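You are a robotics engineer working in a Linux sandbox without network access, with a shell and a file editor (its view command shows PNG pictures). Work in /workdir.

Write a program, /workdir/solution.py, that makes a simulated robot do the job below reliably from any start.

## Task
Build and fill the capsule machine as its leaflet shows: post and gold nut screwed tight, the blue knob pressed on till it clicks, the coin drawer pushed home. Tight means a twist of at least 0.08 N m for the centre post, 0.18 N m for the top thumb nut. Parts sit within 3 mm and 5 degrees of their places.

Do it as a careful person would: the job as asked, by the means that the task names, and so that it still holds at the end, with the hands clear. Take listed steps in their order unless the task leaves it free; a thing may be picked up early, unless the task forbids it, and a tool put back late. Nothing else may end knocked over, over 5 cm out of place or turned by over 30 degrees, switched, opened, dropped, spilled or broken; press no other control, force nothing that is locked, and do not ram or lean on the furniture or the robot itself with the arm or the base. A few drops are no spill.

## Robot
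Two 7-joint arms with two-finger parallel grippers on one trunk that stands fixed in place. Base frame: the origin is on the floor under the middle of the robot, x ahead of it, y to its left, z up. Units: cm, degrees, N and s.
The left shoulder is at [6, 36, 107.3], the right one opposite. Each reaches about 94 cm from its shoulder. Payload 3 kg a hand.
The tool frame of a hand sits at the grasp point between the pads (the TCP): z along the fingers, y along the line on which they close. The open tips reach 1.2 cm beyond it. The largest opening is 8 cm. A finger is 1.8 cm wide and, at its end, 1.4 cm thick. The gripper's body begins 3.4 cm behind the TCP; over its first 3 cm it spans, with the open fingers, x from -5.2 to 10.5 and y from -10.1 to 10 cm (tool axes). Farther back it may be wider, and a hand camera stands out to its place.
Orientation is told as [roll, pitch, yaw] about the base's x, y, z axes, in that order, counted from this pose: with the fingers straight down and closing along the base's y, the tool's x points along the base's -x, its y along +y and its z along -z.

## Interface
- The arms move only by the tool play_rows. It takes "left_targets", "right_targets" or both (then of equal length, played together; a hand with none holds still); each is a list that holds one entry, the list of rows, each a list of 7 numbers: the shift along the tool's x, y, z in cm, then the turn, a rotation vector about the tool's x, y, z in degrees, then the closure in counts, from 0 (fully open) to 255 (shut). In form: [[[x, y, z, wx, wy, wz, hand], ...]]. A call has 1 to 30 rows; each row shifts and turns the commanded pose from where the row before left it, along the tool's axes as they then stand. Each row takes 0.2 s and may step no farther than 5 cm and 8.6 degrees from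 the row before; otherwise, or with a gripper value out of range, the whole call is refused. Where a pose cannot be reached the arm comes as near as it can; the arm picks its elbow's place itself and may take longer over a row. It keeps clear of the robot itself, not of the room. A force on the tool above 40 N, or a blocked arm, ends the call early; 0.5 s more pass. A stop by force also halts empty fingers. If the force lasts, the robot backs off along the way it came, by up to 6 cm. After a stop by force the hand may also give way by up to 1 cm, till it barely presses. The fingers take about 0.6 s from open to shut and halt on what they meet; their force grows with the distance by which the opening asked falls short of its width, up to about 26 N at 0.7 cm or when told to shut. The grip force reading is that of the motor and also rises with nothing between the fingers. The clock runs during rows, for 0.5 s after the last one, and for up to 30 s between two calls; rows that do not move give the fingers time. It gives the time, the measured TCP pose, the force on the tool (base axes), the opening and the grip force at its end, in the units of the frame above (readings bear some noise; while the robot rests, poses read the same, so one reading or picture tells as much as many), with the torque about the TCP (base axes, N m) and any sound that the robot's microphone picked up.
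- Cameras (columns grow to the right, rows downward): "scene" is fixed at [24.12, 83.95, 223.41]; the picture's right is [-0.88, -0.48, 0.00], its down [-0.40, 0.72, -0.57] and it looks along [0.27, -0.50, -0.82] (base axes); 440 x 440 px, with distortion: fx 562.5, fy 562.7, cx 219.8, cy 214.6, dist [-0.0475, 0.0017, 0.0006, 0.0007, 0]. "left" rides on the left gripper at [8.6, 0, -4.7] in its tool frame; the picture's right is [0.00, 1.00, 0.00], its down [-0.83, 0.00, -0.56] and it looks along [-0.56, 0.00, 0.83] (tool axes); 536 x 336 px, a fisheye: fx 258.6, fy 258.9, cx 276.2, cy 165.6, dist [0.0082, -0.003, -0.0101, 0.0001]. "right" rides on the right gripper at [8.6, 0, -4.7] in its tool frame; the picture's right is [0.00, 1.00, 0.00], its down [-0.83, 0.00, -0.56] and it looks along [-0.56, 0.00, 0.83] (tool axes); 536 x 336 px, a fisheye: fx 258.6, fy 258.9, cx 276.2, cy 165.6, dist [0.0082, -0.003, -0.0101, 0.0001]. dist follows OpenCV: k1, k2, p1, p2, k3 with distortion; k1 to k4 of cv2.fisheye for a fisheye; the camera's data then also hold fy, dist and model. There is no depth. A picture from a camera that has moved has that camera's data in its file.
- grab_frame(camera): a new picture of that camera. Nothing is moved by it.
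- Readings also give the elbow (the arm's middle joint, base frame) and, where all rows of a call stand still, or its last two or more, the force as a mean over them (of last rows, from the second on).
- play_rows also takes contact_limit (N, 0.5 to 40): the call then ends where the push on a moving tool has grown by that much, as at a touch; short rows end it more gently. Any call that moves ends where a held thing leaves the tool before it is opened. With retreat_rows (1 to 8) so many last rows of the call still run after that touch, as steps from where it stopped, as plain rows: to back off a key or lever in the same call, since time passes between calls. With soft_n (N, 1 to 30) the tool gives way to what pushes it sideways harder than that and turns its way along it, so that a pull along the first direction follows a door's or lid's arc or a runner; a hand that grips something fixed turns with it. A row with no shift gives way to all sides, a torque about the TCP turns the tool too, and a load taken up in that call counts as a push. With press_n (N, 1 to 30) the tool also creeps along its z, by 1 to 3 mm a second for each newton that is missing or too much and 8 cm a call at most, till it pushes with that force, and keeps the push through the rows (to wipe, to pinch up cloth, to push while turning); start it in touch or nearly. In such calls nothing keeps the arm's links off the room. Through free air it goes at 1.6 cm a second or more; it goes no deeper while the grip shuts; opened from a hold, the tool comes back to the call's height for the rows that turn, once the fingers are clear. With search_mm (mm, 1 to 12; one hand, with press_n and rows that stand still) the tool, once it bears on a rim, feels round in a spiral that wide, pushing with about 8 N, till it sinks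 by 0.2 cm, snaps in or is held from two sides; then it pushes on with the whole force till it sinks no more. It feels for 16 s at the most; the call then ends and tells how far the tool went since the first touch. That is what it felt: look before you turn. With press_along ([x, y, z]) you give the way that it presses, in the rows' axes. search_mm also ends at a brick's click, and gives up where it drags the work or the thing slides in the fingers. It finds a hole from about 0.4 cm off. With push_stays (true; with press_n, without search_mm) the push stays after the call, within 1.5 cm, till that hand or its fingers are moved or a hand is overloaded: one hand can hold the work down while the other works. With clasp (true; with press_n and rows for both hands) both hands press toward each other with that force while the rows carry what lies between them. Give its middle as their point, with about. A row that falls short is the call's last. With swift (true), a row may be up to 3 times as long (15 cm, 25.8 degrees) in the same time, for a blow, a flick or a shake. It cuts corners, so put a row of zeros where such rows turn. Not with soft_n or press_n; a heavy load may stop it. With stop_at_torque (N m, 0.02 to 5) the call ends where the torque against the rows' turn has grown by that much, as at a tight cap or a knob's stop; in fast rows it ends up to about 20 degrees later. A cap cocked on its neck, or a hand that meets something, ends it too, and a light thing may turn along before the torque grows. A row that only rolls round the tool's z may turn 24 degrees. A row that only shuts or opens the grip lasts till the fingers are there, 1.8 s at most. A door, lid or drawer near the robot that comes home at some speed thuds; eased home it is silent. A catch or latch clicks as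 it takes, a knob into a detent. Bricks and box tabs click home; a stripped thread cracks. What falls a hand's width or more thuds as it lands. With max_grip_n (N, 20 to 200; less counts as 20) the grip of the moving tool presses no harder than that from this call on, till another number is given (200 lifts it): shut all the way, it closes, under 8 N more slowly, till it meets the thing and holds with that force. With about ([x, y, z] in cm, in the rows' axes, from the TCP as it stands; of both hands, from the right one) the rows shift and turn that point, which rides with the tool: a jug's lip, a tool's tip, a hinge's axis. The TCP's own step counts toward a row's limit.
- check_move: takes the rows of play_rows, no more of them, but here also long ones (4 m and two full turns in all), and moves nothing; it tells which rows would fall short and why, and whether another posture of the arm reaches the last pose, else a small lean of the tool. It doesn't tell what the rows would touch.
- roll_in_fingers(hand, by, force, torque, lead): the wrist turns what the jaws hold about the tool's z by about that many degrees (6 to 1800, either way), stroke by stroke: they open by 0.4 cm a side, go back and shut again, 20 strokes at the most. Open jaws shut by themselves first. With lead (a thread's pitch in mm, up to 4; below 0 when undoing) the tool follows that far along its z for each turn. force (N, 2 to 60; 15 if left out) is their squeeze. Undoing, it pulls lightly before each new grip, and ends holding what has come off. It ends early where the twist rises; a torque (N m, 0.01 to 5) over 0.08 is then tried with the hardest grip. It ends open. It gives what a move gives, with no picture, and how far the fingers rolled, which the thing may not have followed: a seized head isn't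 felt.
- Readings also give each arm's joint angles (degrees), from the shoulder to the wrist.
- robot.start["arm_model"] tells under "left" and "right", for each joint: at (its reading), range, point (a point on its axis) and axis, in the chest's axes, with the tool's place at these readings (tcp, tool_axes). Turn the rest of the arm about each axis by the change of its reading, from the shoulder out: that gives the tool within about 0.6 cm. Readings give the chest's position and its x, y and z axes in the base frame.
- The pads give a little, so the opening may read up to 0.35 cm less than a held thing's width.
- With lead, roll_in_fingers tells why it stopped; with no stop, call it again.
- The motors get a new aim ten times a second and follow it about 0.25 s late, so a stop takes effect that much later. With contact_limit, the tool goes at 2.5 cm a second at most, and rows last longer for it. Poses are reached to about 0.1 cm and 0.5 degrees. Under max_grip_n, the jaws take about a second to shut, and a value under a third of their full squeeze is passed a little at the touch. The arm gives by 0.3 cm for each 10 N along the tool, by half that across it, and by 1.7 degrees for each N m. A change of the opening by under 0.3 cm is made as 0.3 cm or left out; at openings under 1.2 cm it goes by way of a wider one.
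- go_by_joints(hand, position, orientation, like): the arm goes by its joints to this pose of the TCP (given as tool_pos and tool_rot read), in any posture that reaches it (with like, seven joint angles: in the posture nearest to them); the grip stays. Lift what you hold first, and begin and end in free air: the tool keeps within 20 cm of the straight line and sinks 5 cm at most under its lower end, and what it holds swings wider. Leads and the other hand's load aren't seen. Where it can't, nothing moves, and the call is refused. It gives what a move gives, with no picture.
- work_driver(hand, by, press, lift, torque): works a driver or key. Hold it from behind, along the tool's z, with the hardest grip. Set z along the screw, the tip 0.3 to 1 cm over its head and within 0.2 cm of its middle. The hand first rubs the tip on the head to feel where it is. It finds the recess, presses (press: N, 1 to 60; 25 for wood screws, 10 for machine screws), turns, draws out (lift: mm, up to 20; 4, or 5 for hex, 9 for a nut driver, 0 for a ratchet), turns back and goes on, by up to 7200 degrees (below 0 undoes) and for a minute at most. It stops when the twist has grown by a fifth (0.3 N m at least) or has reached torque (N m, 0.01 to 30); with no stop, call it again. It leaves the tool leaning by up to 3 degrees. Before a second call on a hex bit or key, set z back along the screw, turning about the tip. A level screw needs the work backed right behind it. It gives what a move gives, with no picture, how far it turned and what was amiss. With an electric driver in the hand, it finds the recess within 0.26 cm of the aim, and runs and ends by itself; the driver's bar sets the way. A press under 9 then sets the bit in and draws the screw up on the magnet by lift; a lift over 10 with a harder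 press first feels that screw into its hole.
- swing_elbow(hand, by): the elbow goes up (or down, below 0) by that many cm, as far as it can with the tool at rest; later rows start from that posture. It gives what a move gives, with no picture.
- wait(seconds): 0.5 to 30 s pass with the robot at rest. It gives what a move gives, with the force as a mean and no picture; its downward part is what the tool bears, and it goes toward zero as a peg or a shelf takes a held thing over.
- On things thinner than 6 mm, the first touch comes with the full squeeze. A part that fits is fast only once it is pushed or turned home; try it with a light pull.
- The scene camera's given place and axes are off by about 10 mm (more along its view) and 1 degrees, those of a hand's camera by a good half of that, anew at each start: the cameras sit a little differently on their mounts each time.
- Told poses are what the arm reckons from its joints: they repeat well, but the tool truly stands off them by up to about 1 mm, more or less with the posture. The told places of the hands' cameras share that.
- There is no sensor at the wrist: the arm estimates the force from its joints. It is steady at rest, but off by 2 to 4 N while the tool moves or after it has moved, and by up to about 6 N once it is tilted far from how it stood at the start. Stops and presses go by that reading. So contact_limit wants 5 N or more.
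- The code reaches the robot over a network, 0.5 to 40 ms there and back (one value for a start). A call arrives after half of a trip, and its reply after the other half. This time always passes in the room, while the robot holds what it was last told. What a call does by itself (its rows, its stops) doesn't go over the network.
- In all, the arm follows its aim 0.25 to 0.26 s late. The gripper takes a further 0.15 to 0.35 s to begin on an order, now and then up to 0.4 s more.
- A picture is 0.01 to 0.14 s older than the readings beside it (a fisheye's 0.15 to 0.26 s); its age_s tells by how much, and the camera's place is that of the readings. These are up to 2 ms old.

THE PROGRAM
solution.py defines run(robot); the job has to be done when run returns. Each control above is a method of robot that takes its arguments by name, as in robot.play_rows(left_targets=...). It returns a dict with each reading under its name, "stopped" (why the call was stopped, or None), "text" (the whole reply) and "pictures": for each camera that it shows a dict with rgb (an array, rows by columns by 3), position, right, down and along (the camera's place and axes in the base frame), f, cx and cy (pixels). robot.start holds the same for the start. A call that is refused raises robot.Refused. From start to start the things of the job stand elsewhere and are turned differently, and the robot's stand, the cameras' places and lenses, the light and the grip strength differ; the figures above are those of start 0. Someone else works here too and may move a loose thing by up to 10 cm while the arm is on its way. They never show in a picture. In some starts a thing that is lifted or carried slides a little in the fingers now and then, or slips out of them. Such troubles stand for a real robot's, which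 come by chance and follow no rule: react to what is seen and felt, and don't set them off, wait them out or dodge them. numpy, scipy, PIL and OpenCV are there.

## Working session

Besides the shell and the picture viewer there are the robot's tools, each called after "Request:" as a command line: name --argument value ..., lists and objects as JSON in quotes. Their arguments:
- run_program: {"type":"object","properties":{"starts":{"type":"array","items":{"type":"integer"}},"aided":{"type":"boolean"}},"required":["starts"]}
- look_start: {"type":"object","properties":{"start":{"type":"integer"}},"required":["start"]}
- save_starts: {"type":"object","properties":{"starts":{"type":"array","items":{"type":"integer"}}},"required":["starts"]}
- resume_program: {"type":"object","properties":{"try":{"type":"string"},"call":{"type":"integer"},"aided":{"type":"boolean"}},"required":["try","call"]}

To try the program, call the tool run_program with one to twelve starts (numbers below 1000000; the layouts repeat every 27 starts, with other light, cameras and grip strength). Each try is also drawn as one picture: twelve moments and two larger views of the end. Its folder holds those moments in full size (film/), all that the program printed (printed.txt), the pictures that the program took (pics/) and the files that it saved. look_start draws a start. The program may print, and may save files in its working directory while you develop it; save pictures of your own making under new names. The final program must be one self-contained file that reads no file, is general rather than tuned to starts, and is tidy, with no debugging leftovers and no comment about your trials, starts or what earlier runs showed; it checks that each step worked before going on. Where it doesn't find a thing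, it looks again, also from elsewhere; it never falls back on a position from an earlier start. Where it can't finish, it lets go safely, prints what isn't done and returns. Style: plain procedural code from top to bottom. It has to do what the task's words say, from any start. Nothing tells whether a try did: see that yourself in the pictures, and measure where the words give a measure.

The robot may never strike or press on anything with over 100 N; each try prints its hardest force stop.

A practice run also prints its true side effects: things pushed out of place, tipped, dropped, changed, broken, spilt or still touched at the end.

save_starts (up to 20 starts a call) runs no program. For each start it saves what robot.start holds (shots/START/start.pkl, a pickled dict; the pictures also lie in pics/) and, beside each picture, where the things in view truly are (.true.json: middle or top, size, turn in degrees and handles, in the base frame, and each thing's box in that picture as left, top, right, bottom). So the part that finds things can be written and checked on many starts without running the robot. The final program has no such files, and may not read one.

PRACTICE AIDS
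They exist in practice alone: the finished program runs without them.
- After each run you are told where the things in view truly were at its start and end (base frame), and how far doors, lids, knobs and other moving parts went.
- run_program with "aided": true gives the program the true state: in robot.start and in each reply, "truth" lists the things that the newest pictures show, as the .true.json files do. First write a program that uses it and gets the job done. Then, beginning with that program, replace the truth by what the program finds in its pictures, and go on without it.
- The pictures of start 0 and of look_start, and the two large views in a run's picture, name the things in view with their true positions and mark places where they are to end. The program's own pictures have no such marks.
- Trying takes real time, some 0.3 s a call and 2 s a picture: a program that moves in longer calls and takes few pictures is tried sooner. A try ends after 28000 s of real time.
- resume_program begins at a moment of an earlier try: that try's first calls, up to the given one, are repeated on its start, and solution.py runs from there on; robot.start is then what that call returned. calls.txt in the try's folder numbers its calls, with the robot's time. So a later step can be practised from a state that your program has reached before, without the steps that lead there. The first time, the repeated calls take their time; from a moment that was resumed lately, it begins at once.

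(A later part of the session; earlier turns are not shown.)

View /workdir/pics/m.png

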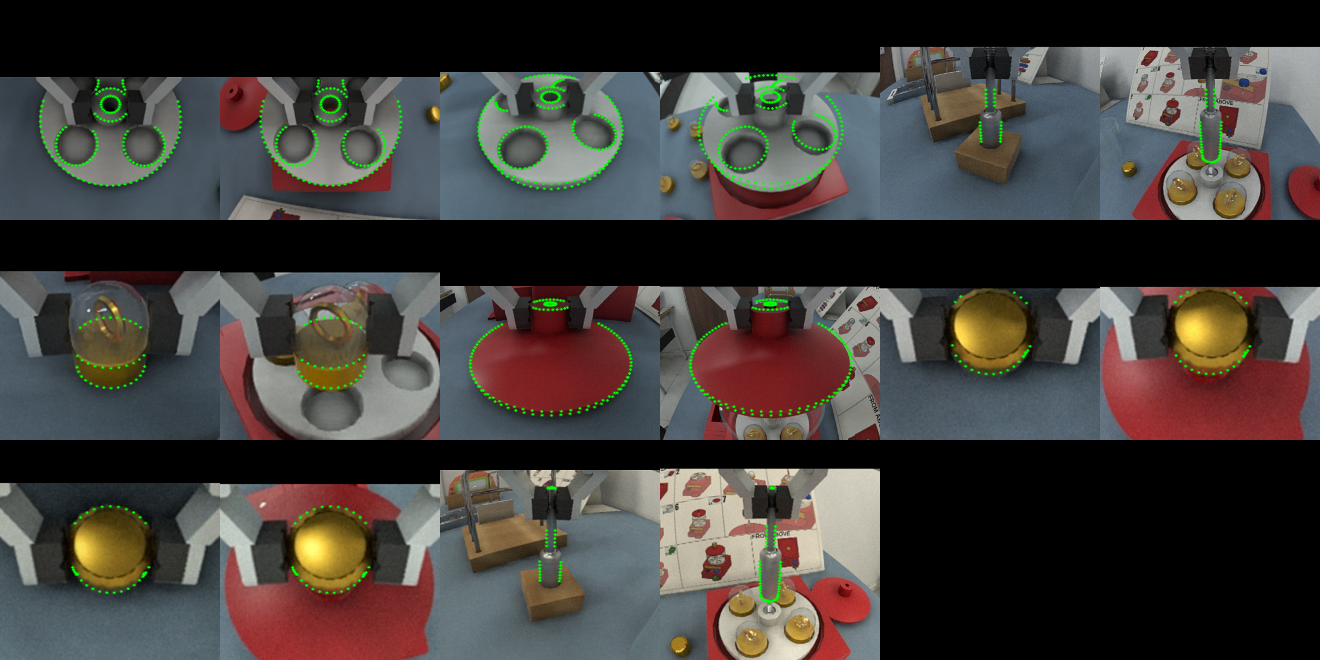

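```bash
cd /workdir; ls; wc -l src/*; cat dev/mk.sh; grep -n "def " src/70_handling.py src/80_steps.py
```

```text
dev
pics
runs
shots
solution.py
src
src_022
src_023
src_024
src_026
src_027
src_029
start0
   57 src/10_head.py
  178 src/20_shapes.py
  186 src/30_vision.py
  268 src/40_find.py
  200 src/50_motion.py
  179 src/60_table.py
  392 src/70_handling.py
  258 src/80_steps.py
 1718 total
#!/bin/sh
cd /workdir; cat src/[0-9]*.py > solution.py
[ "$1" = final ] || cat dev/hooks.py $1 >> solution.py
python3 -c "import ast;ast.parse(open('/workdir/solution.py').read())" && wc -l solution.py
src/70_handling.py:23:def holds(kind, by):
src/70_handling.py:34:def tipped_holds(thing):
src/70_handling.py:44:def is_tipped(thing):
src/70_handling.py:48:def holding(hold, thing, above=0):
src/70_handling.py:54:def alike(thing):
src/70_handling.py:60:def ranked(hand, hold, places, room, points):
src/70_handling.py:66:def on_machine(seat):
src/70_handling.py:71:def free_seats(kind):
src/70_handling.py:76:def way_to(hand, start, goal, above):
src/70_handling.py:82:def grip_options(thing, goals, by):
src/70_handling.py:101:def plan_grip(robot, thing, goals, by=None):
src/70_handling.py:112:def reach_down(robot, hand, p, R):
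src/70_handling.py:121:def shut_on(robot, hand, width, thing):
src/70_handling.py:130:def take(robot, thing, hand, grip):
src/70_handling.py:146:def let_go(robot, hand, above=5):
src/70_handling.py:155:def set_down(robot, hand):
src/70_handling.py:164:def free_spots(thing):
src/70_handling.py:178:def stand_aside(robot, hand):
src/70_handling.py:192:def start_over(robot, hand, why):
src/70_handling.py:198:def place_cost(base, shift, points):
src/70_handling.py:209:def draw_base_near(robot, *handles):
src/70_handling.py:235:def fetch(robot, kind):
src/70_handling.py:266:def check_hold(view):
src/70_handling.py:281:def has_swung(view):
src/70_handling.py:294:def bring_over_seat(robot, hand):
src/70_handling.py:320:def press(robot, hand, force, way=-Z, **options):
src/70_handling.py:324:def short_of(hand, seat):
src/70_handling.py:329:def check_machine(view, motions):
src/70_handling.py:336:def touch_down(robot, hand, depth):
src/70_handling.py:345:def lower(robot, hand, seat):
src/70_handling.py:363:def sits(view, seat):
src/70_handling.py:373:def leave_seated(robot, hand, seat):
src/70_handling.py:386:def seat_part(robot, kind):
src/80_steps.py:3:def seated(kind):
src/80_steps.py:7:def seat_wheel(robot):
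src/80_steps.py:12:def wheel_askew(view):
src/80_steps.py:20:def seat_capsule(robot):
src/80_steps.py:44:def grip_on_axle(robot, kind, width, height, tilts, sweep):
src/80_steps.py:74:def spin_down(robot, hand, most, force, torque):
src/80_steps.py:89:def twist_on_hand(robot, hand):
src/80_steps.py:97:def spin_post(robot):
src/80_steps.py:102:def tighten_post(robot):
src/80_steps.py:127:def screw_nut(robot):
src/80_steps.py:142:def press_till_click(robot, hand):
src/80_steps.py:149:def press_knob(robot):
src/80_steps.py:172:def push_drawer(robot):
src/80_steps.py:200:def recover(robot):
src/80_steps.py:215:def attempt(robot, step, *arguments):
src/80_steps.py:227:def withdraw(robot):
src/80_steps.py:248:def run(robot):
```

```bash
cd /workdir; cat src/70_handling.py
```

```text
# ---------------------------------------------------------------- taking parts and seating them

# The width that the jaws read on a part, the TCP's height on it, and the least height of the fingertips.
# The last three are grips on the base.
GRIPS = {'wheel': (2.18, 0, 1.35), 'capsule': (2.64, 2.45, 1.0), 'post': (0.55, 8.1, 0), 'tube': (0.32, 6.6, 0),
         'lid': (2.49, 3.55, 2.1), 'nut': (2.9, 0, 0.22), 'knob': (3.08, 0, 0.22), 'drawer': (1.13, 0, 0.22),
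         'axle': (1.19, 7.75, 0), 'sleeve': (1.55, 11.8, 0), 'chute': (0.85, 3.6, 0)}
# A part's places on the machine, how far off them it is looked at on its way in, and how far short of them
# it may seem to be when it is in: about half of what it is short when it stands on a rim.
SEATS = {'wheel': ([(0, 0, 6.0)], 5 * Z, 0.45), 'capsule': ([(x, y, 6.4) for x, y in POCKETS], 3.8 * Z, 0.4),
         'post': ([(0, 0, 8.85)], 2 * Z, 0.35), 'tube': ([(0, 0, 6.0)], 13 * Z, 0.3),
         'lid': ([(0, 0, 12.45)], 6.5 * Z, 0.35), 'nut': ([(0, 0, 17.0)], 1.8 * Z, 0.22),
         'knob': ([(*PIN, 4.02)], 3.5 * Z, 0.45), 'drawer': ([(-10.42, -3.29, 0.36)], 7 * Z - 5.7 * X, 0.15)}
TILTS = (0, 10, -10, 20, -20, -30, -40, -45)
# The parts that may tip over, each with its grips then: the axis along which the jaws close, the width, the point.
SMALL = {'capsule': [(Y, 2.64, 1.3 * Z), (Z, 3.4, 1.75 * Z)], 'post': [(Y, 1.55, 3 * Z), (Y, 1.55, 1.2 * Z)],
         'nut': [(Y, 2.9, 0.9 * Z), (Z, 1.7, 0.9 * Z)], 'knob': [(Y, 3.08, 0.9 * Z), (Z, 1.7, 0.9 * Z)],
         'drawer': [(Y, 1.13, 0.9 * Z - 2.7 * X), (Y, 3.98, 0.9 * Z + 1.2 * X)]}
PITCHES = {'capsule': [0, 10, 20, 30, 90], 'post': [90], 'nut': [0, 20, 40, 90, 100, 110, 180],
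           'knob': [0, 20, 40, 90, 100, 110, 180], 'drawer': [0, 20, 40, 90, 100, 180]}


def holds(kind, by):
    """Every way to hold a part by one of the grips, each as the part in the tool's frame."""
    width, height, floor = GRIPS[by]
    for yaw in (0, 180) if by in ('drawer', 'chute') else range(0, max(SHAPES[kind]['period'], 1), 15):
        for R in (hand_axes(yaw, tilt) for tilt in TILTS):
            walls = [side * 5.65 * R[:, 1] - 0.28 * R[:, 2] * (X + Y) for side in (1, -1)]
            for off in {'tube': walls, 'drawer': [-3 * X], 'chute': [5.73 * Y - 9 * X]}.get(by, [ZERO]):
                p = off + max(height, floor + tip_drop(R)) * Z
                yield {**relative(new_thing(kind, ZERO), p, R), 'width': width}


def tipped_holds(thing):
    """Every way to hold a part that has tipped over, with the jaws closing along one of its level axes."""
    floor = surface(thing)[:, 2].min()
    for axis, width, middle in SMALL[thing['kind']]:
        p, across = thing['p'] + thing['R'] @ middle, thing['R'] @ axis
        for yaw in heading(across) + np.array([90, -90]) if abs(across[2]) < 0.3 else []:
            for R in (hand_axes(yaw, tilt) for tilt in (-50, -45, -35, -20, 0, 10, 20, 25, 35, 45)):
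                yield {**relative(thing, np.r_[p[:2], max(p[2], floor + 0.2 + tip_drop(R))], R), 'width': width}


def is_tipped(thing):
    return thing['kind'] in SMALL and lean(thing) > 10


def holding(hold, thing, above=0):
    """The hand's pose that holds a thing in this way, so high above its place."""
    R = thing['R'] @ hold['R'].T
    return thing['p'] - R @ hold['p'] + above * Z, R


def alike(thing):
    """The thing in every turn about its own axis that makes no difference."""
    period = 360 if is_tipped(thing) and lean(thing) < 170 else SHAPES[thing['kind']]['period'] or 15
    return [{**thing, 'R': thing['R'] @ turn(yaw * Z)} for yaw in range(0, 360, period)]


def ranked(hand, hold, places, room, points):
    """The places at which a hand can have a thing so held, with that much room between it and the open jaws."""
    costs = [awkwardness(hand, *holding(hold, t), hold['width'] + room, points, t) for t in places]
    return [(costs[i], places[i]) for i in np.argsort(costs) if costs[i] < np.inf]


def on_machine(seat):
    base = first('base')
    return placed(seat, base['p'], base['R'])


def free_seats(kind):
    taken = [part['p'] for part in first('base')['parts'] if part['kind'] == kind]
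    return [new_thing(kind, p) for p in SEATS[kind][0] if all(np.linalg.norm(q - p) > 1 for q in taken)]


def way_to(hand, start, goal, above):
    """A rough path by which to ask whether the arm can get from one pose down to another."""
    z = max(start[0][2], goal[0][2] + above)
    return [(np.r_[start[0][:2], z], start[1]), (np.r_[goal[0][:2], z], goal[1]), goal]


def grip_options(thing, goals, by):
    """Ways to take a thing and put it at one of the goals, the best first. In a tight corner the jaws open
    less, or they stand off to one side of a squat thing and sweep it to their middle as they shut."""
    points, options = obstacles(thing), []
    ways = [(hand, hold, ends) for hand in free_hands()
            for hold in (tipped_holds(thing) if is_tipped(thing) else holds(thing['kind'], by))
            if (ends := ranked(hand, hold, goals, 0.8, points)[:2])]
    squat = thing['kind'] in ('nut', 'knob') and not 10 < lean(thing) < 170
    for room, sweep in [(2.0, 0), (1.0, 0)] + [(4.8, 1.9), (4.8, -1.9)] * squat:
        for hand, hold, ends in ways:
            grip = {**hold, 'p': hold['p'] + sweep * Y, 'sweep': sweep, 'room': room}
            options += [(a + b + abs(room - 2) / 2, hand, grip, pick, holding(hold, end))
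                        for a, pick in ranked(hand, grip, alike(thing), room, points)[:4] for b, end in ends]
        options.sort(key=lambda option: option[0])
        if options and options[0][0] < 1.5:
            break
    return options


def plan_grip(robot, thing, goals, by=None):
    """The hand and the grip of the best of those ways that the arm can follow."""
    for _, hand, grip, pick, goal in grip_options(thing, goals, by or thing['kind'])[:60]:
        make_room(robot, hand)
        start = holding(grip, pick)
        if can_follow(robot, hand, way_to(hand, pose(hand), start, 7) + way_to(hand, start, goal, 7)):
            thing['R'] = pick['R']
            return hand, grip
    return None


def reach_down(robot, hand, p, R):
    """Lowers open jaws round a thing, the last bit slowly."""
    settle(robot, hand, p + 3.5 * Z, R)
    rows = rows_through(hand, [(p + above * Z, R) for above in (0.5, 0.3, 0.15, 0)], 0.5)
    if play(robot, hand, rows, contact_limit=8) and pose(hand)[0][2] > p[2] + 0.25:
        raise Setback('the open fingers met something')
    settle(robot, hand, p, R)


def shut_on(robot, hand, width, thing):
    """Shuts the jaws on a part of that width. If they don't find it, the thing has to be sought again."""
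    set_opening(robot, hand, 0)
    if abs(NOW[hand + '_width'] - width) > 0.25:
        set_opening(robot, hand, max(width, NOW[hand + '_width']) + 1)
        lose(thing)
        raise Setback('the fingers did not close on it as they should')


def take(robot, thing, hand, grip):
    """Grips a thing where it stands. Returns False if things have been moved, so that a new plan is needed."""
    set_opening(robot, hand, grip['width'] + grip['room'])
    if not locate(robot, view_from(robot, hand, *holding(grip, thing, 7)), thing):
        return False
    reach_down(robot, hand, *holding(grip, thing))
    shut_on(robot, hand, grip['width'], thing)
    THINGS[:] = without(THINGS, thing)
    p, R = pose(hand)
    held = HELD[hand] = {**relative(thing, p, R), 'width': NOW[hand + '_width']}
    held['p'][1] = grip['p'][1] - grip['sweep']
    seen = fit(placed(held, p, R), [look(robot, hand)], all_but(held), shifts(0.06, X, Y, Z), (4, 2.5, 1.5, 1.5))
    held['seems off'] = relative(seen, p, R)['p'] - held['p']
    return True


def let_go(robot, hand, above=5):
    """Opens the jaws just enough and lifts them away; returns the thing as it was left."""
    held = HELD.pop(hand)
    thing = placed(held, *pose(hand))
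    set_opening(robot, hand, held['width'] + 0.8)
    rise(robot, hand, above)
    return thing


def set_down(robot, hand):
    """Leaves what the hand holds on the table."""
    thing = let_go(robot, hand)
    if is_tipped(thing):
        return look_for_fallen(robot, hand, thing)
    THINGS.append({**thing, 'p': np.r_[thing['p'][:2], TABLE], 'R': turn(heading(thing['R'][:, 0]) * Z), 'fell': False})
    locate(robot, look(robot, hand), THINGS[-1])


def free_spots(thing):
    """For each pitch at which a thing may be let go, from upright on: the thing at clear places for either hand.
    From the first few it drops on to its underside; from the others it has to be turned further."""
    points = obstacles(thing)
    points = points[points[:, 2] < TABLE + 3, :2]
    spots = [np.array([x, y, TABLE]) for x in range(62, 78, 2) for y in range(-26, 28, 2)]
    spots.sort(key=lambda p: 0.05 * np.linalg.norm(p - [70, np.copysign(18, p[1]), TABLE])
               - min(np.linalg.norm(points - p[:2], axis=1).min(), 11)
               - 0.008 * np.sum(np.linalg.norm(FREE_TOP[0] - p[:2], axis=1) < 9))
    spots = [next(p for p in spots if p[1] * side > 0) for side in (1, -1)]
    pitches = PITCHES.get(thing['kind'], [0]) if is_tipped(thing) else [0]
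    return [[resting(thing['kind'], p, yaw, pitch) for p in spots for yaw in range(0, 360, 15)] for pitch in pitches]


def stand_aside(robot, hand):
    """Puts what the hand holds at a clear place on the table, as upright as the hand can."""
    held, points = HELD[hand], obstacles()
    make_room(robot, hand)
    for spots in free_spots(placed(held, *pose(hand))):
        for _, spot in ranked(hand, held, spots, 0.8, points)[:12]:
            if can_follow(robot, hand, way_to(hand, pose(hand), holding(held, spot), 3)):
                travel(robot, hand, *holding(held, spot, 3))
                check_hold(look(robot, hand))
                touch_down(robot, hand, surface(placed(held, *pose(hand)))[:, 2].min() - TABLE)
                return set_down(robot, hand)
    raise Setback('there is no place to put it down')


def start_over(robot, hand, why):
    """Puts the part down, so that the next try begins with a fresh grip."""
    stand_aside(robot, hand)
    raise Setback(why)


def place_cost(base, shift, points):
    """How badly the base would stand: out of the arms' reach, close to other things, or in the way to the nut."""
    p = base['p'] + shift
    cost = (2 * max(0, span('right', p) - 78) + 0.5 * max(0, span('left', p) - 83) + 2 * max(0, 69 - p[0])
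            + 10 * max(0, 1.3 - distance(points, p, base['R'], bulk(base))) + 0.3 * np.linalg.norm(shift))
    for nut in (t['p'] for t in THINGS if t['kind'] == 'nut'):
        room = np.clip(5 + 1.2 * (span('left', nut) - 82), 6, 11.5)
        cost += max(0, room - distance(nut[None], p, base['R'], bulk(base)))
    return cost


def draw_base_near(robot, *handles):
    """Carries the base a few cm by a handle in its middle, if the arms need that to work on it and behind it.
    Out of reach and with no such handle to be had, it is dragged by the wall of its chute."""
    for _ in range(5):
        base = first('base')
        grips = [*handles, 'chute'] if min(span(hand, base['p']) for hand in SHOULDER) > 79.7 else handles
        if not grips:
            return
        points = obstacles(base)
        points = points[np.linalg.norm(points - base['p'], axis=1) < 24]
        choices = [r * turn(a * Z) @ X for r in range(8) for a in range(0, 360, 15)]
        shift = min(choices, key=lambda s: place_cost(base, s, points))
        if place_cost(base, shift, points) > place_cost(base, ZERO, points) - 1:
            return
        goals = [{**base, 'p': base['p'] + shift}]
        by, plan = next(((by, plan) for by in grips if (plan := plan_grip(robot, base, goals, by))), (None, None))
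        if not plan:
            return
        if take(robot, base, *plan):
            hand, lift = plan[0], ZERO if by == 'chute' else 0.6 * Z
            p, R = pose(hand)
            for there, step in (p + lift, 2.5), (p + shift + lift, 0.5), (p + shift, 0.3):
                move(robot, hand, there, R, step=step)
            set_down(robot, hand)


def fetch(robot, kind):
    """Returns a hand that holds the part; of several, one that has fallen on to the machine comes first.

    A part that has tipped over, or that can't be taken where it stands in a way that lets it be seated, is
    first stood elsewhere. The post would not stand, and is seated as it comes."""
    for _ in range(9):
        check_time()
        draw_base_near(robot)
        for hand in HELD:
            if HELD[hand]['kind'] == kind:
                return hand
        seats = [t for seat in free_seats(kind) for t in alike(on_machine(seat))]
        things = sorted((t for t in THINGS if t['kind'] == kind), key=lambda t: (is_tipped(t), t['p'][0]))
        things = [t for t in things if t['p'][2] > TABLE + 3.8] or things
        ready = [t for t in things if kind == 'post' or not is_tipped(t)]
        thing, plan = next(((t, plan) for t in ready if (plan := plan_grip(robot, t, seats))), (things[0], None))
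        if plan:
            take(robot, thing, *plan)
            continue
        points = obstacles(thing)
        if not any(ranked(hand, hold, seats, 0.8, points) for hand in SHOULDER for hold in holds(kind, kind)):
            raise Setback("no hand can get at the part's seat")
        plan = next((plan for spots in free_spots(thing) if (plan := plan_grip(robot, thing, spots))), None)
        if not plan:
            lose(thing)
            raise Setback(f"can't get at the {kind}")
        if take(robot, thing, *plan):
            stand_aside(robot, plan[0])
    raise Setback('it was never where it had been seen')


def check_hold(view):
    """Compares the hold with how it looked at first; corrects it and returns False if the part has slid."""
    held, (p, R) = HELD[view['hand']], pose(view['hand'])
    thing = placed({**held, 'p': held['p'] + held['seems off']}, p, R)
    motions = shifts(0.1, Z) + shifts(0.02, X, Y)
    fits = [fit({**thing, 'p': thing['p'] - drop * Z}, [view], all_but(held), motions, (2.5, 1.5, 1.5))
            for drop in (0, 0.2, 0.4, 0.6, 0.8, -0.2, -0.4)]
    best = max(fits, key=lambda t: t['support'] + 0.15 * (t is fits[0]))
    slide = best['p'][2] - thing['p'][2]
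    if abs(slide) < 0.12 or best['support'] < 0.5:
        return True
    held['p'] = held['p'] + slide * R[2]
    return False


def has_swung(view):
    """Whether the drawer, which is held by its end, hangs down from the fingers; if so, corrects the hold."""
    held, (p, R) = HELD[view['hand']], pose(view['hand'])
    thing, free = placed(held, p, R), open_pixels(view, [])
    swings = [shifted(thing, np.r_[-drop * Z, pitch * thing['R'][:, 1]], p)
              for pitch in (0, *range(28, 110, 4)) for drop in (0, 0.4, 0.8, 1.2)]
    best = max(swings, key=lambda t: colour_match([view], t, [free]) + 0.2 * (lean(t) < 14))
    if lean(best) < 14:
        return False
    held.update(relative(best, p, R))
    return True


def bring_over_seat(robot, hand):
    """Carries the part to just off its seat, by what the camera shows of both; returns that seat."""
    kind, base = HELD[hand]['kind'], first('base')
    off = SEATS[kind][1]
    places = [t for seat in free_seats(kind) for t in alike(on_machine(seat))]
    now = wrist_turn(hand, *pose(hand))
    options = ranked(hand, HELD[hand], places, 0.8, obstacles())
    options.sort(key=lambda o: o[0] + 0.002 * abs(wrist_turn(hand, *holding(HELD[hand], o[1])) - now))
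    make_room(robot, hand)
    for _, place in options[:20]:
        if can_follow(robot, hand, way_to(hand, pose(hand), holding(HELD[hand], place), off[2])):
            break
    else:
        start_over(robot, hand, "the hand can't take it to its seat")
    seat = relative(place, base['p'], base['R'])
    stop = {**seat, 'p': seat['p'] + off}
    view = view_from(robot, hand, *holding(HELD[hand], on_machine(stop)))
    if kind == 'drawer' and has_swung(view):
        start_over(robot, hand, 'it swung down in the fingers')
    check_hold(view)
    if not locate(robot, view, base):
        raise Setback('things have been moved')
    settle(robot, hand, *holding(HELD[hand], on_machine(stop)), 0.06)
    return seat


def press(robot, hand, force, way=-Z, **options):
    return play(robot, hand, [np.zeros(6)] * 5, press_n=force, press_along=(way @ pose(hand)[1]).tolist(), **options)


def short_of(hand, seat):
    """From the held part to its seat."""
    return on_machine(seat)['p'] - placed(HELD[hand], *pose(hand))['p']


def check_machine(view, motions):
    """Makes sure that the machine still stands where it stood."""
    base = first('base')
    fitted = fit(base, [view], all_but(base), motions, (4, 2.5, 1.5))
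    return fitted['support'] > 0.3 or fitted['seen'] < 40


def touch_down(robot, hand, depth):
    """Lowers the hand by about that much, till what it holds bears on something."""
    z = pose(hand)[0][2] - depth
    for beyond, step in (0.2, 0.4), (1.0, 0.15):
        if move(robot, hand, np.r_[pose(hand)[0][:2], z - beyond], step=step, contact_limit=6):
            return
    raise Setback('there was nothing to bear it')


def lower(robot, hand, seat):
    """Lowers the held part on to its seat, and feels for the way in where it meets a rim."""
    slack, play_in_seat = SEATS[seat['kind']][2], 1.0 if seat['kind'] == 'capsule' else 0.55
    for _ in range(3):
        touch_down(robot, hand, -short_of(hand, seat)[2])
        view = look(robot, hand)
        if not check_machine(view, shifts(0.2, X, Y) + shifts(0.03, Z)):
            raise Setback('the machine has been moved')
        if abs(short_of(hand, seat)[2]) > slack and check_hold(view) and short_of(hand, seat)[2] < 0:
            press(robot, hand, 6, search_mm=3)
        if np.linalg.norm(short_of(hand, seat)[:2]) > play_in_seat:
            break
        if -slack < short_of(hand, seat)[2] < 0.5:
            return
    rise(robot, hand, SEATS[seat['kind']][1][2])
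    start_over(robot, hand, 'it would not go down on to its seat')


def sits(view, seat):
    """Whether the view shows a part on that seat."""
    base = first('base')
    fitted = fit({**base, 'parts': base['parts'] + [seat]}, [view], all_but(base))
    if fitted['support'] > 0.6:
        base.update(p=fitted['p'], R=fitted['R'])
    part = fit(on_machine(seat), [view], all_but(), shifts(0.1, X, Y) + shifts(0.03, Z), (4, 2.5, 1.5, 1.5))
    return part['support'] > 0.45 and np.linalg.norm(part['p'] - on_machine(seat)['p']) < 0.45


def leave_seated(robot, hand, seat):
    """Lets the part go, and returns a view that shows it on its seat."""
    part = let_go(robot, hand)
    for _ in range(2):
        view = look(robot, hand)
        if sits(view, seat):
            first('base')['parts'].append(seat)
            return view
        rise(robot, hand, 4)
    look_for_fallen(robot, hand, part)
    raise Setback('it does not sit where it should')


def seat_part(robot, kind):
    hand = fetch(robot, kind)
    seat = bring_over_seat(robot, hand)
    lower(robot, hand, seat)
    leave_seated(robot, hand, seat)
```

```bash
cd /workdir; cat src/80_steps.py
```

```text
# ---------------------------------------------------------------- the steps

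def seated(kind):
    return next((part for part in first('base')['parts'] if part['kind'] == kind), None)


def seat_wheel(robot):
    draw_base_near(robot, 'axle')
    seat_part(robot, 'wheel')


def wheel_askew(view):
    """By how much the wheel's pockets are turned from standing square to the base."""
    base, wheel = first('base'), seated('wheel')
    rest = {**base, 'parts': without(base['parts'], wheel)}
    fitted = fit(on_machine(wheel), [view], [rest, *all_but(base)], turns(4, Z) + shifts(0.05, X, Y))
    return wrap(heading(fitted['R'][:, 0]) - heading(base['R'][:, 0]), 90) if fitted['support'] > 0.45 else 0


def seat_capsule(robot):
    """Puts a capsule in a pocket. If the wheel has got turned, it turns the wheel back by this capsule."""
    hand = fetch(robot, 'capsule')
    seat = bring_over_seat(robot, hand)
    pocket = {**seat, 'p': turn(wheel_askew(look(robot, hand)) * Z) @ seat['p']}
    settle(robot, hand, pose(hand)[0] + short_of(hand, pocket) * (X + Y), pose(hand)[1], 0.04)
    lower(robot, hand, pocket)
    if np.linalg.norm(short_of(hand, seat)[:2]) > 0.3:
        move(robot, hand, pose(hand)[0] + short_of(hand, seat) * (X + Y), step=0.1, contact_limit=8)
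    (p, R), width = pose(hand), HELD[hand]['width']
    view = leave_seated(robot, hand, seat)
    for _ in range(3):
        askew, axle = wheel_askew(view), first('base')['p']
        if abs(askew) < 2.2:
            return
        move(robot, hand, p, R, step=0.5, contact_limit=8)
        set_opening(robot, hand, 0)
        p = axle + turn(-(askew + np.sign(askew)) * Z) @ (p - axle)
        move(robot, hand, p, R, step=0.1)
        set_opening(robot, hand, width + 0.8)
        rise(robot, hand, 5)
        view = look(robot, hand)


def grip_on_axle(robot, kind, width, height, tilts, sweep):
    """Brings open jaws round the post or the nut, with room to turn them clockwise by sweep. Returns the hand."""
    for _ in range(5):
        draw_base_near(robot)
        base, part, options = first('base'), seated(kind), []
        rest = {**base, 'parts': [t for t in base['parts'] if t['kind'] not in (kind, 'post')]}
        points = np.vstack([obstacles(base), surface(rest)])
        for hand in SHOULDER:
            for tilt in tilts:
                hold = relative(new_thing(kind, ZERO), height * Z, hand_axes(0, tilt))
                for place in alike(on_machine(part)):
                    start = holding(hold, place)
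                    poses = [start, (start[0], turn(-sweep * Z) @ start[1])]
                    cost = sum(awkwardness(hand, p, R, width + 1.5, points, place) for p, R in poses)
                    cost += 0.002 * abs(wrist_turn(hand, *start) - wrist_turn(hand, *pose(hand)))
                    options.append((cost, hand, poses))
        for cost, hand, poses in sorted(options, key=lambda option: option[0])[:30]:
            make_room(robot, hand)
            if cost < np.inf and can_follow(robot, hand, way_to(hand, pose(hand), poses[0], 7) + poses[1:]):
                break
        else:
            raise Setback('no hand can get at it')
        p, R = poses[0]
        set_opening(robot, hand, width + 1.5)
        if locate(robot, view_from(robot, hand, p + 4 * Z, R), base):
            reach_down(robot, hand, np.r_[base['p'][:2], p[2]], R)
            return hand
    raise Setback('the machine would not stay in its place')


def spin_down(robot, hand, most, force, torque):
    """Screws what is between the jaws down; returns whether it took up that torque."""
    rolled, tight = 0, False
    for _ in range(10):
        by = min(most - rolled, 1800)
        stopped = call(robot, 'roll_in_fingers', hand=hand, by=by, force=force, torque=torque, lead=1)
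        CLOSURE[hand] = int(255 * (1 - NOW[hand + '_width'] / 8))
        rolled += NOW['fingers rolled']
        tight = 'torque asked for' in (stopped or '')
        if stopped or rolled > most - 10:
            break
    rise(robot, hand, 4)
    return tight


def twist_on_hand(robot, hand):
    readings = []
    for _ in range(3):
        call(robot, 'wait', seconds=0.5)
        readings.append(NOW[hand + '_moment'][2])
    return np.mean(readings)


def spin_post(robot):
    spin_down(robot, grip_on_axle(robot, 'post', 0.55, 7.15, [0], 0), 1400, 15, 0.05)
    seated('post')['p'][2] = 8.55


def tighten_post(robot):
    """The post's thin end slips in the jaws, so the last turn is given on its sleeve. It is tight when the
    heavy base begins to turn along, or when the sleeve keeps slipping under a firm twist."""
    draw_base_near(robot, 'sleeve')
    hand = grip_on_axle(robot, 'post', 1.55, 3.25, [-40, -45], 30)
    base, (p, R), firm = first('base'), pose(hand), 0
    for _ in range(16):
        shut_on(robot, hand, 1.55, base)
        before = refit(look(robot, hand), base)['R'][:, 0]
        for _ in range(5):
            play(robot, hand, [np.r_[ZERO, -3 * pose(hand)[1][2]]] * 2)
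            fitted = refit(look(robot, hand), base)
            along = wrap(heading(before) - heading(fitted['R'][:, 0]))
            if along > 1.5:
                break
        base.update(p=fitted['p'], R=fitted['R'])
        loaded = twist_on_hand(robot, hand)
        set_opening(robot, hand, 2.6)
        firm = firm + 1 if loaded - twist_on_hand(robot, hand) > 0.1 else 0
        if along > 1.5 or firm == 2:
            return rise(robot, hand, 8)
        move(robot, hand, np.r_[base['p'][:2], p[2]], R)
    raise Setback('it does not get tight')


def screw_nut(robot):
    nut = seated('nut')
    for torque in 0.28, 0.28, 0.22:
        hand = grip_on_axle(robot, 'nut', 2.9, 1.2, [0], 0)
        tight = spin_down(robot, hand, 2700, 60, torque)
        view = look(robot, hand)
        locate(robot, view, first('base'))
        others = [{**t, 'parts': []} for t in with_parts(all_but()) if t['kind'] != 'nut']
        fits = [fit(on_machine(new_thing('nut', z * Z)), [view], others, shifts(0.3, Z)) for z in (16.4, 17)]
        nut['p'] = (max(fits, key=lambda t: t['support'])['p'][2] - TABLE) * Z
        if tight and nut['p'][2] < 16.7:
            return
    raise Setback('it does not get tight')


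def press_till_click(robot, hand):
    for force in 13, 18, 22, 26, 30:
        if not HEARD:
            press(robot, hand, force)
    call(robot, 'wait', seconds=0.5)


def press_knob(robot):
    """Presses the knob on as it is held, and, if that brings no click, again with the fingertips."""
    hand = fetch(robot, 'knob')
    seat = bring_over_seat(robot, hand)
    HEARD.clear()
    lower(robot, hand, seat)
    p, R = pose(hand)
    press_till_click(robot, hand)
    if HEARD:
        let_go(robot, hand)
        first('base')['parts'].append(seat)
        return
    leave_seated(robot, hand, seat)
    set_opening(robot, hand, 0)
    for _ in range(2):
        if not HEARD:
            move(robot, hand, p + Z, R, step=0.4, contact_limit=6)
            press_till_click(robot, hand)
            rise(robot, hand, 3)
    if not HEARD:
        raise Unfinished('the knob does not click')


def push_drawer(robot):
    """Slides the drawer in till it meets its stop; on the way it makes sure that it isn't shoving the machine."""
    hand = fetch(robot, 'drawer')
    seat, way = free_seats('drawer')[0], first('base')['R'][:, 0]
    front, partway = ({**seat, 'p': seat['p'] - back * X} for back in (5.7, 3.6))
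    if np.linalg.norm(np.cross(short_of(hand, seat), way)) > 0.5 or short_of(hand, seat) @ way > 4.8:
        bring_over_seat(robot, hand)
        stopped = move(robot, hand, *holding(HELD[hand], on_machine(front), 0.4), step=0.5, contact_limit=8)
        view = look(robot, hand)
        if has_swung(view) or stopped:
            rise(robot, hand, 2)
            start_over(robot, hand, 'it could not be brought in front of its slot')
        check_hold(view)
        settle(robot, hand, *holding(HELD[hand], on_machine(front), 0.1), 0.06)
        move(robot, hand, *holding(HELD[hand], on_machine(partway), 0.1), step=0.3, contact_limit=9)
    way = first('base')['R'][:, 0]
    if check_machine(look(robot, hand), shifts(0.1, way) + shifts(0.03, Y, Z)):
        for limit in 7, 10:
            move(robot, hand, pose(hand)[0] + (short_of(hand, seat) @ way + 0.35) * way, step=0.3, contact_limit=limit)
            if short_of(hand, seat) @ way < -0.1:
                break
        if short_of(hand, seat) @ way < SEATS['drawer'][2]:
            leave_seated(robot, hand, seat)
            return
    move(robot, hand, *holding(HELD[hand], on_machine(front), 0.1), step=0.4)
    start_over(robot, hand, 'it would not go into its slot')


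def recover(robot):
    """Gets the hands clear after a setback, and finds what has been lost."""
    dropped = {hand: placed(HELD.pop(hand), *pose(hand)) for hand in SHOULDER if has_slipped(hand)}
    for hand in SHOULDER:
        if hand not in HELD:
            set_opening(robot, hand, max(NOW[hand + '_width'], 1.5))
        if pose(hand)[0][2] < TABLE + 22:
            rise(robot, hand, min(12, TABLE + 24 - pose(hand)[0][2]))
            if LOST:
                take_stock([look(robot, hand)])
    for hand, part in dropped.items():
        look_for_fallen(robot, hand, part)
    look_around(robot)


def attempt(robot, step, *arguments):
    for tries in range(8):
        check_time()
        try:
            if tries:
                recover(robot)
            return step(robot, *arguments)
        except (Setback, robot.Refused) as setback:
            reason = setback
    raise Unfinished(reason)


def withdraw(robot):
    """Puts down whatever is still held, and takes the hands clear."""
    for hand in SHOULDER:
        try:
            if hand in HELD and not has_slipped(hand):
                stand_aside(robot, hand)
            HELD.pop(hand, None)
            set_opening(robot, hand, max(NOW[hand + '_width'], 1.5))
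            park(robot, hand)
        except (Setback, Unfinished, robot.Refused) as trouble:
            print(f'The {hand} hand could not be taken clear: {trouble}')


STEPS = [('look the table over', survey), ('put the wheel on the axle', seat_wheel),
         *[(f'put in capsule {n}', seat_capsule) for n in (1, 2, 3, 4)],
         ('put the post on the stud', seat_part, 'post'), ('screw the post down', spin_post),
         ('tighten the post', tighten_post), ('put the tube in', seat_part, 'tube'),
         ('put the lid on', seat_part, 'lid'), ('put the nut on', seat_part, 'nut'), ('screw the nut tight', screw_nut),
         ('press the knob on', press_knob), ('push the drawer home', push_drawer)]


def run(robot):
    NOW.update(robot.start)
    for i, (_, step, *arguments) in enumerate(STEPS):
        try:
            attempt(robot, step, *arguments)
        except Unfinished as reason:
            print(f'Stopped: {reason}. Not done: ' + ', '.join(name for name, *_ in STEPS[i:]))
            break
    else:
        print('The machine is built and filled.')
    withdraw(robot)
```

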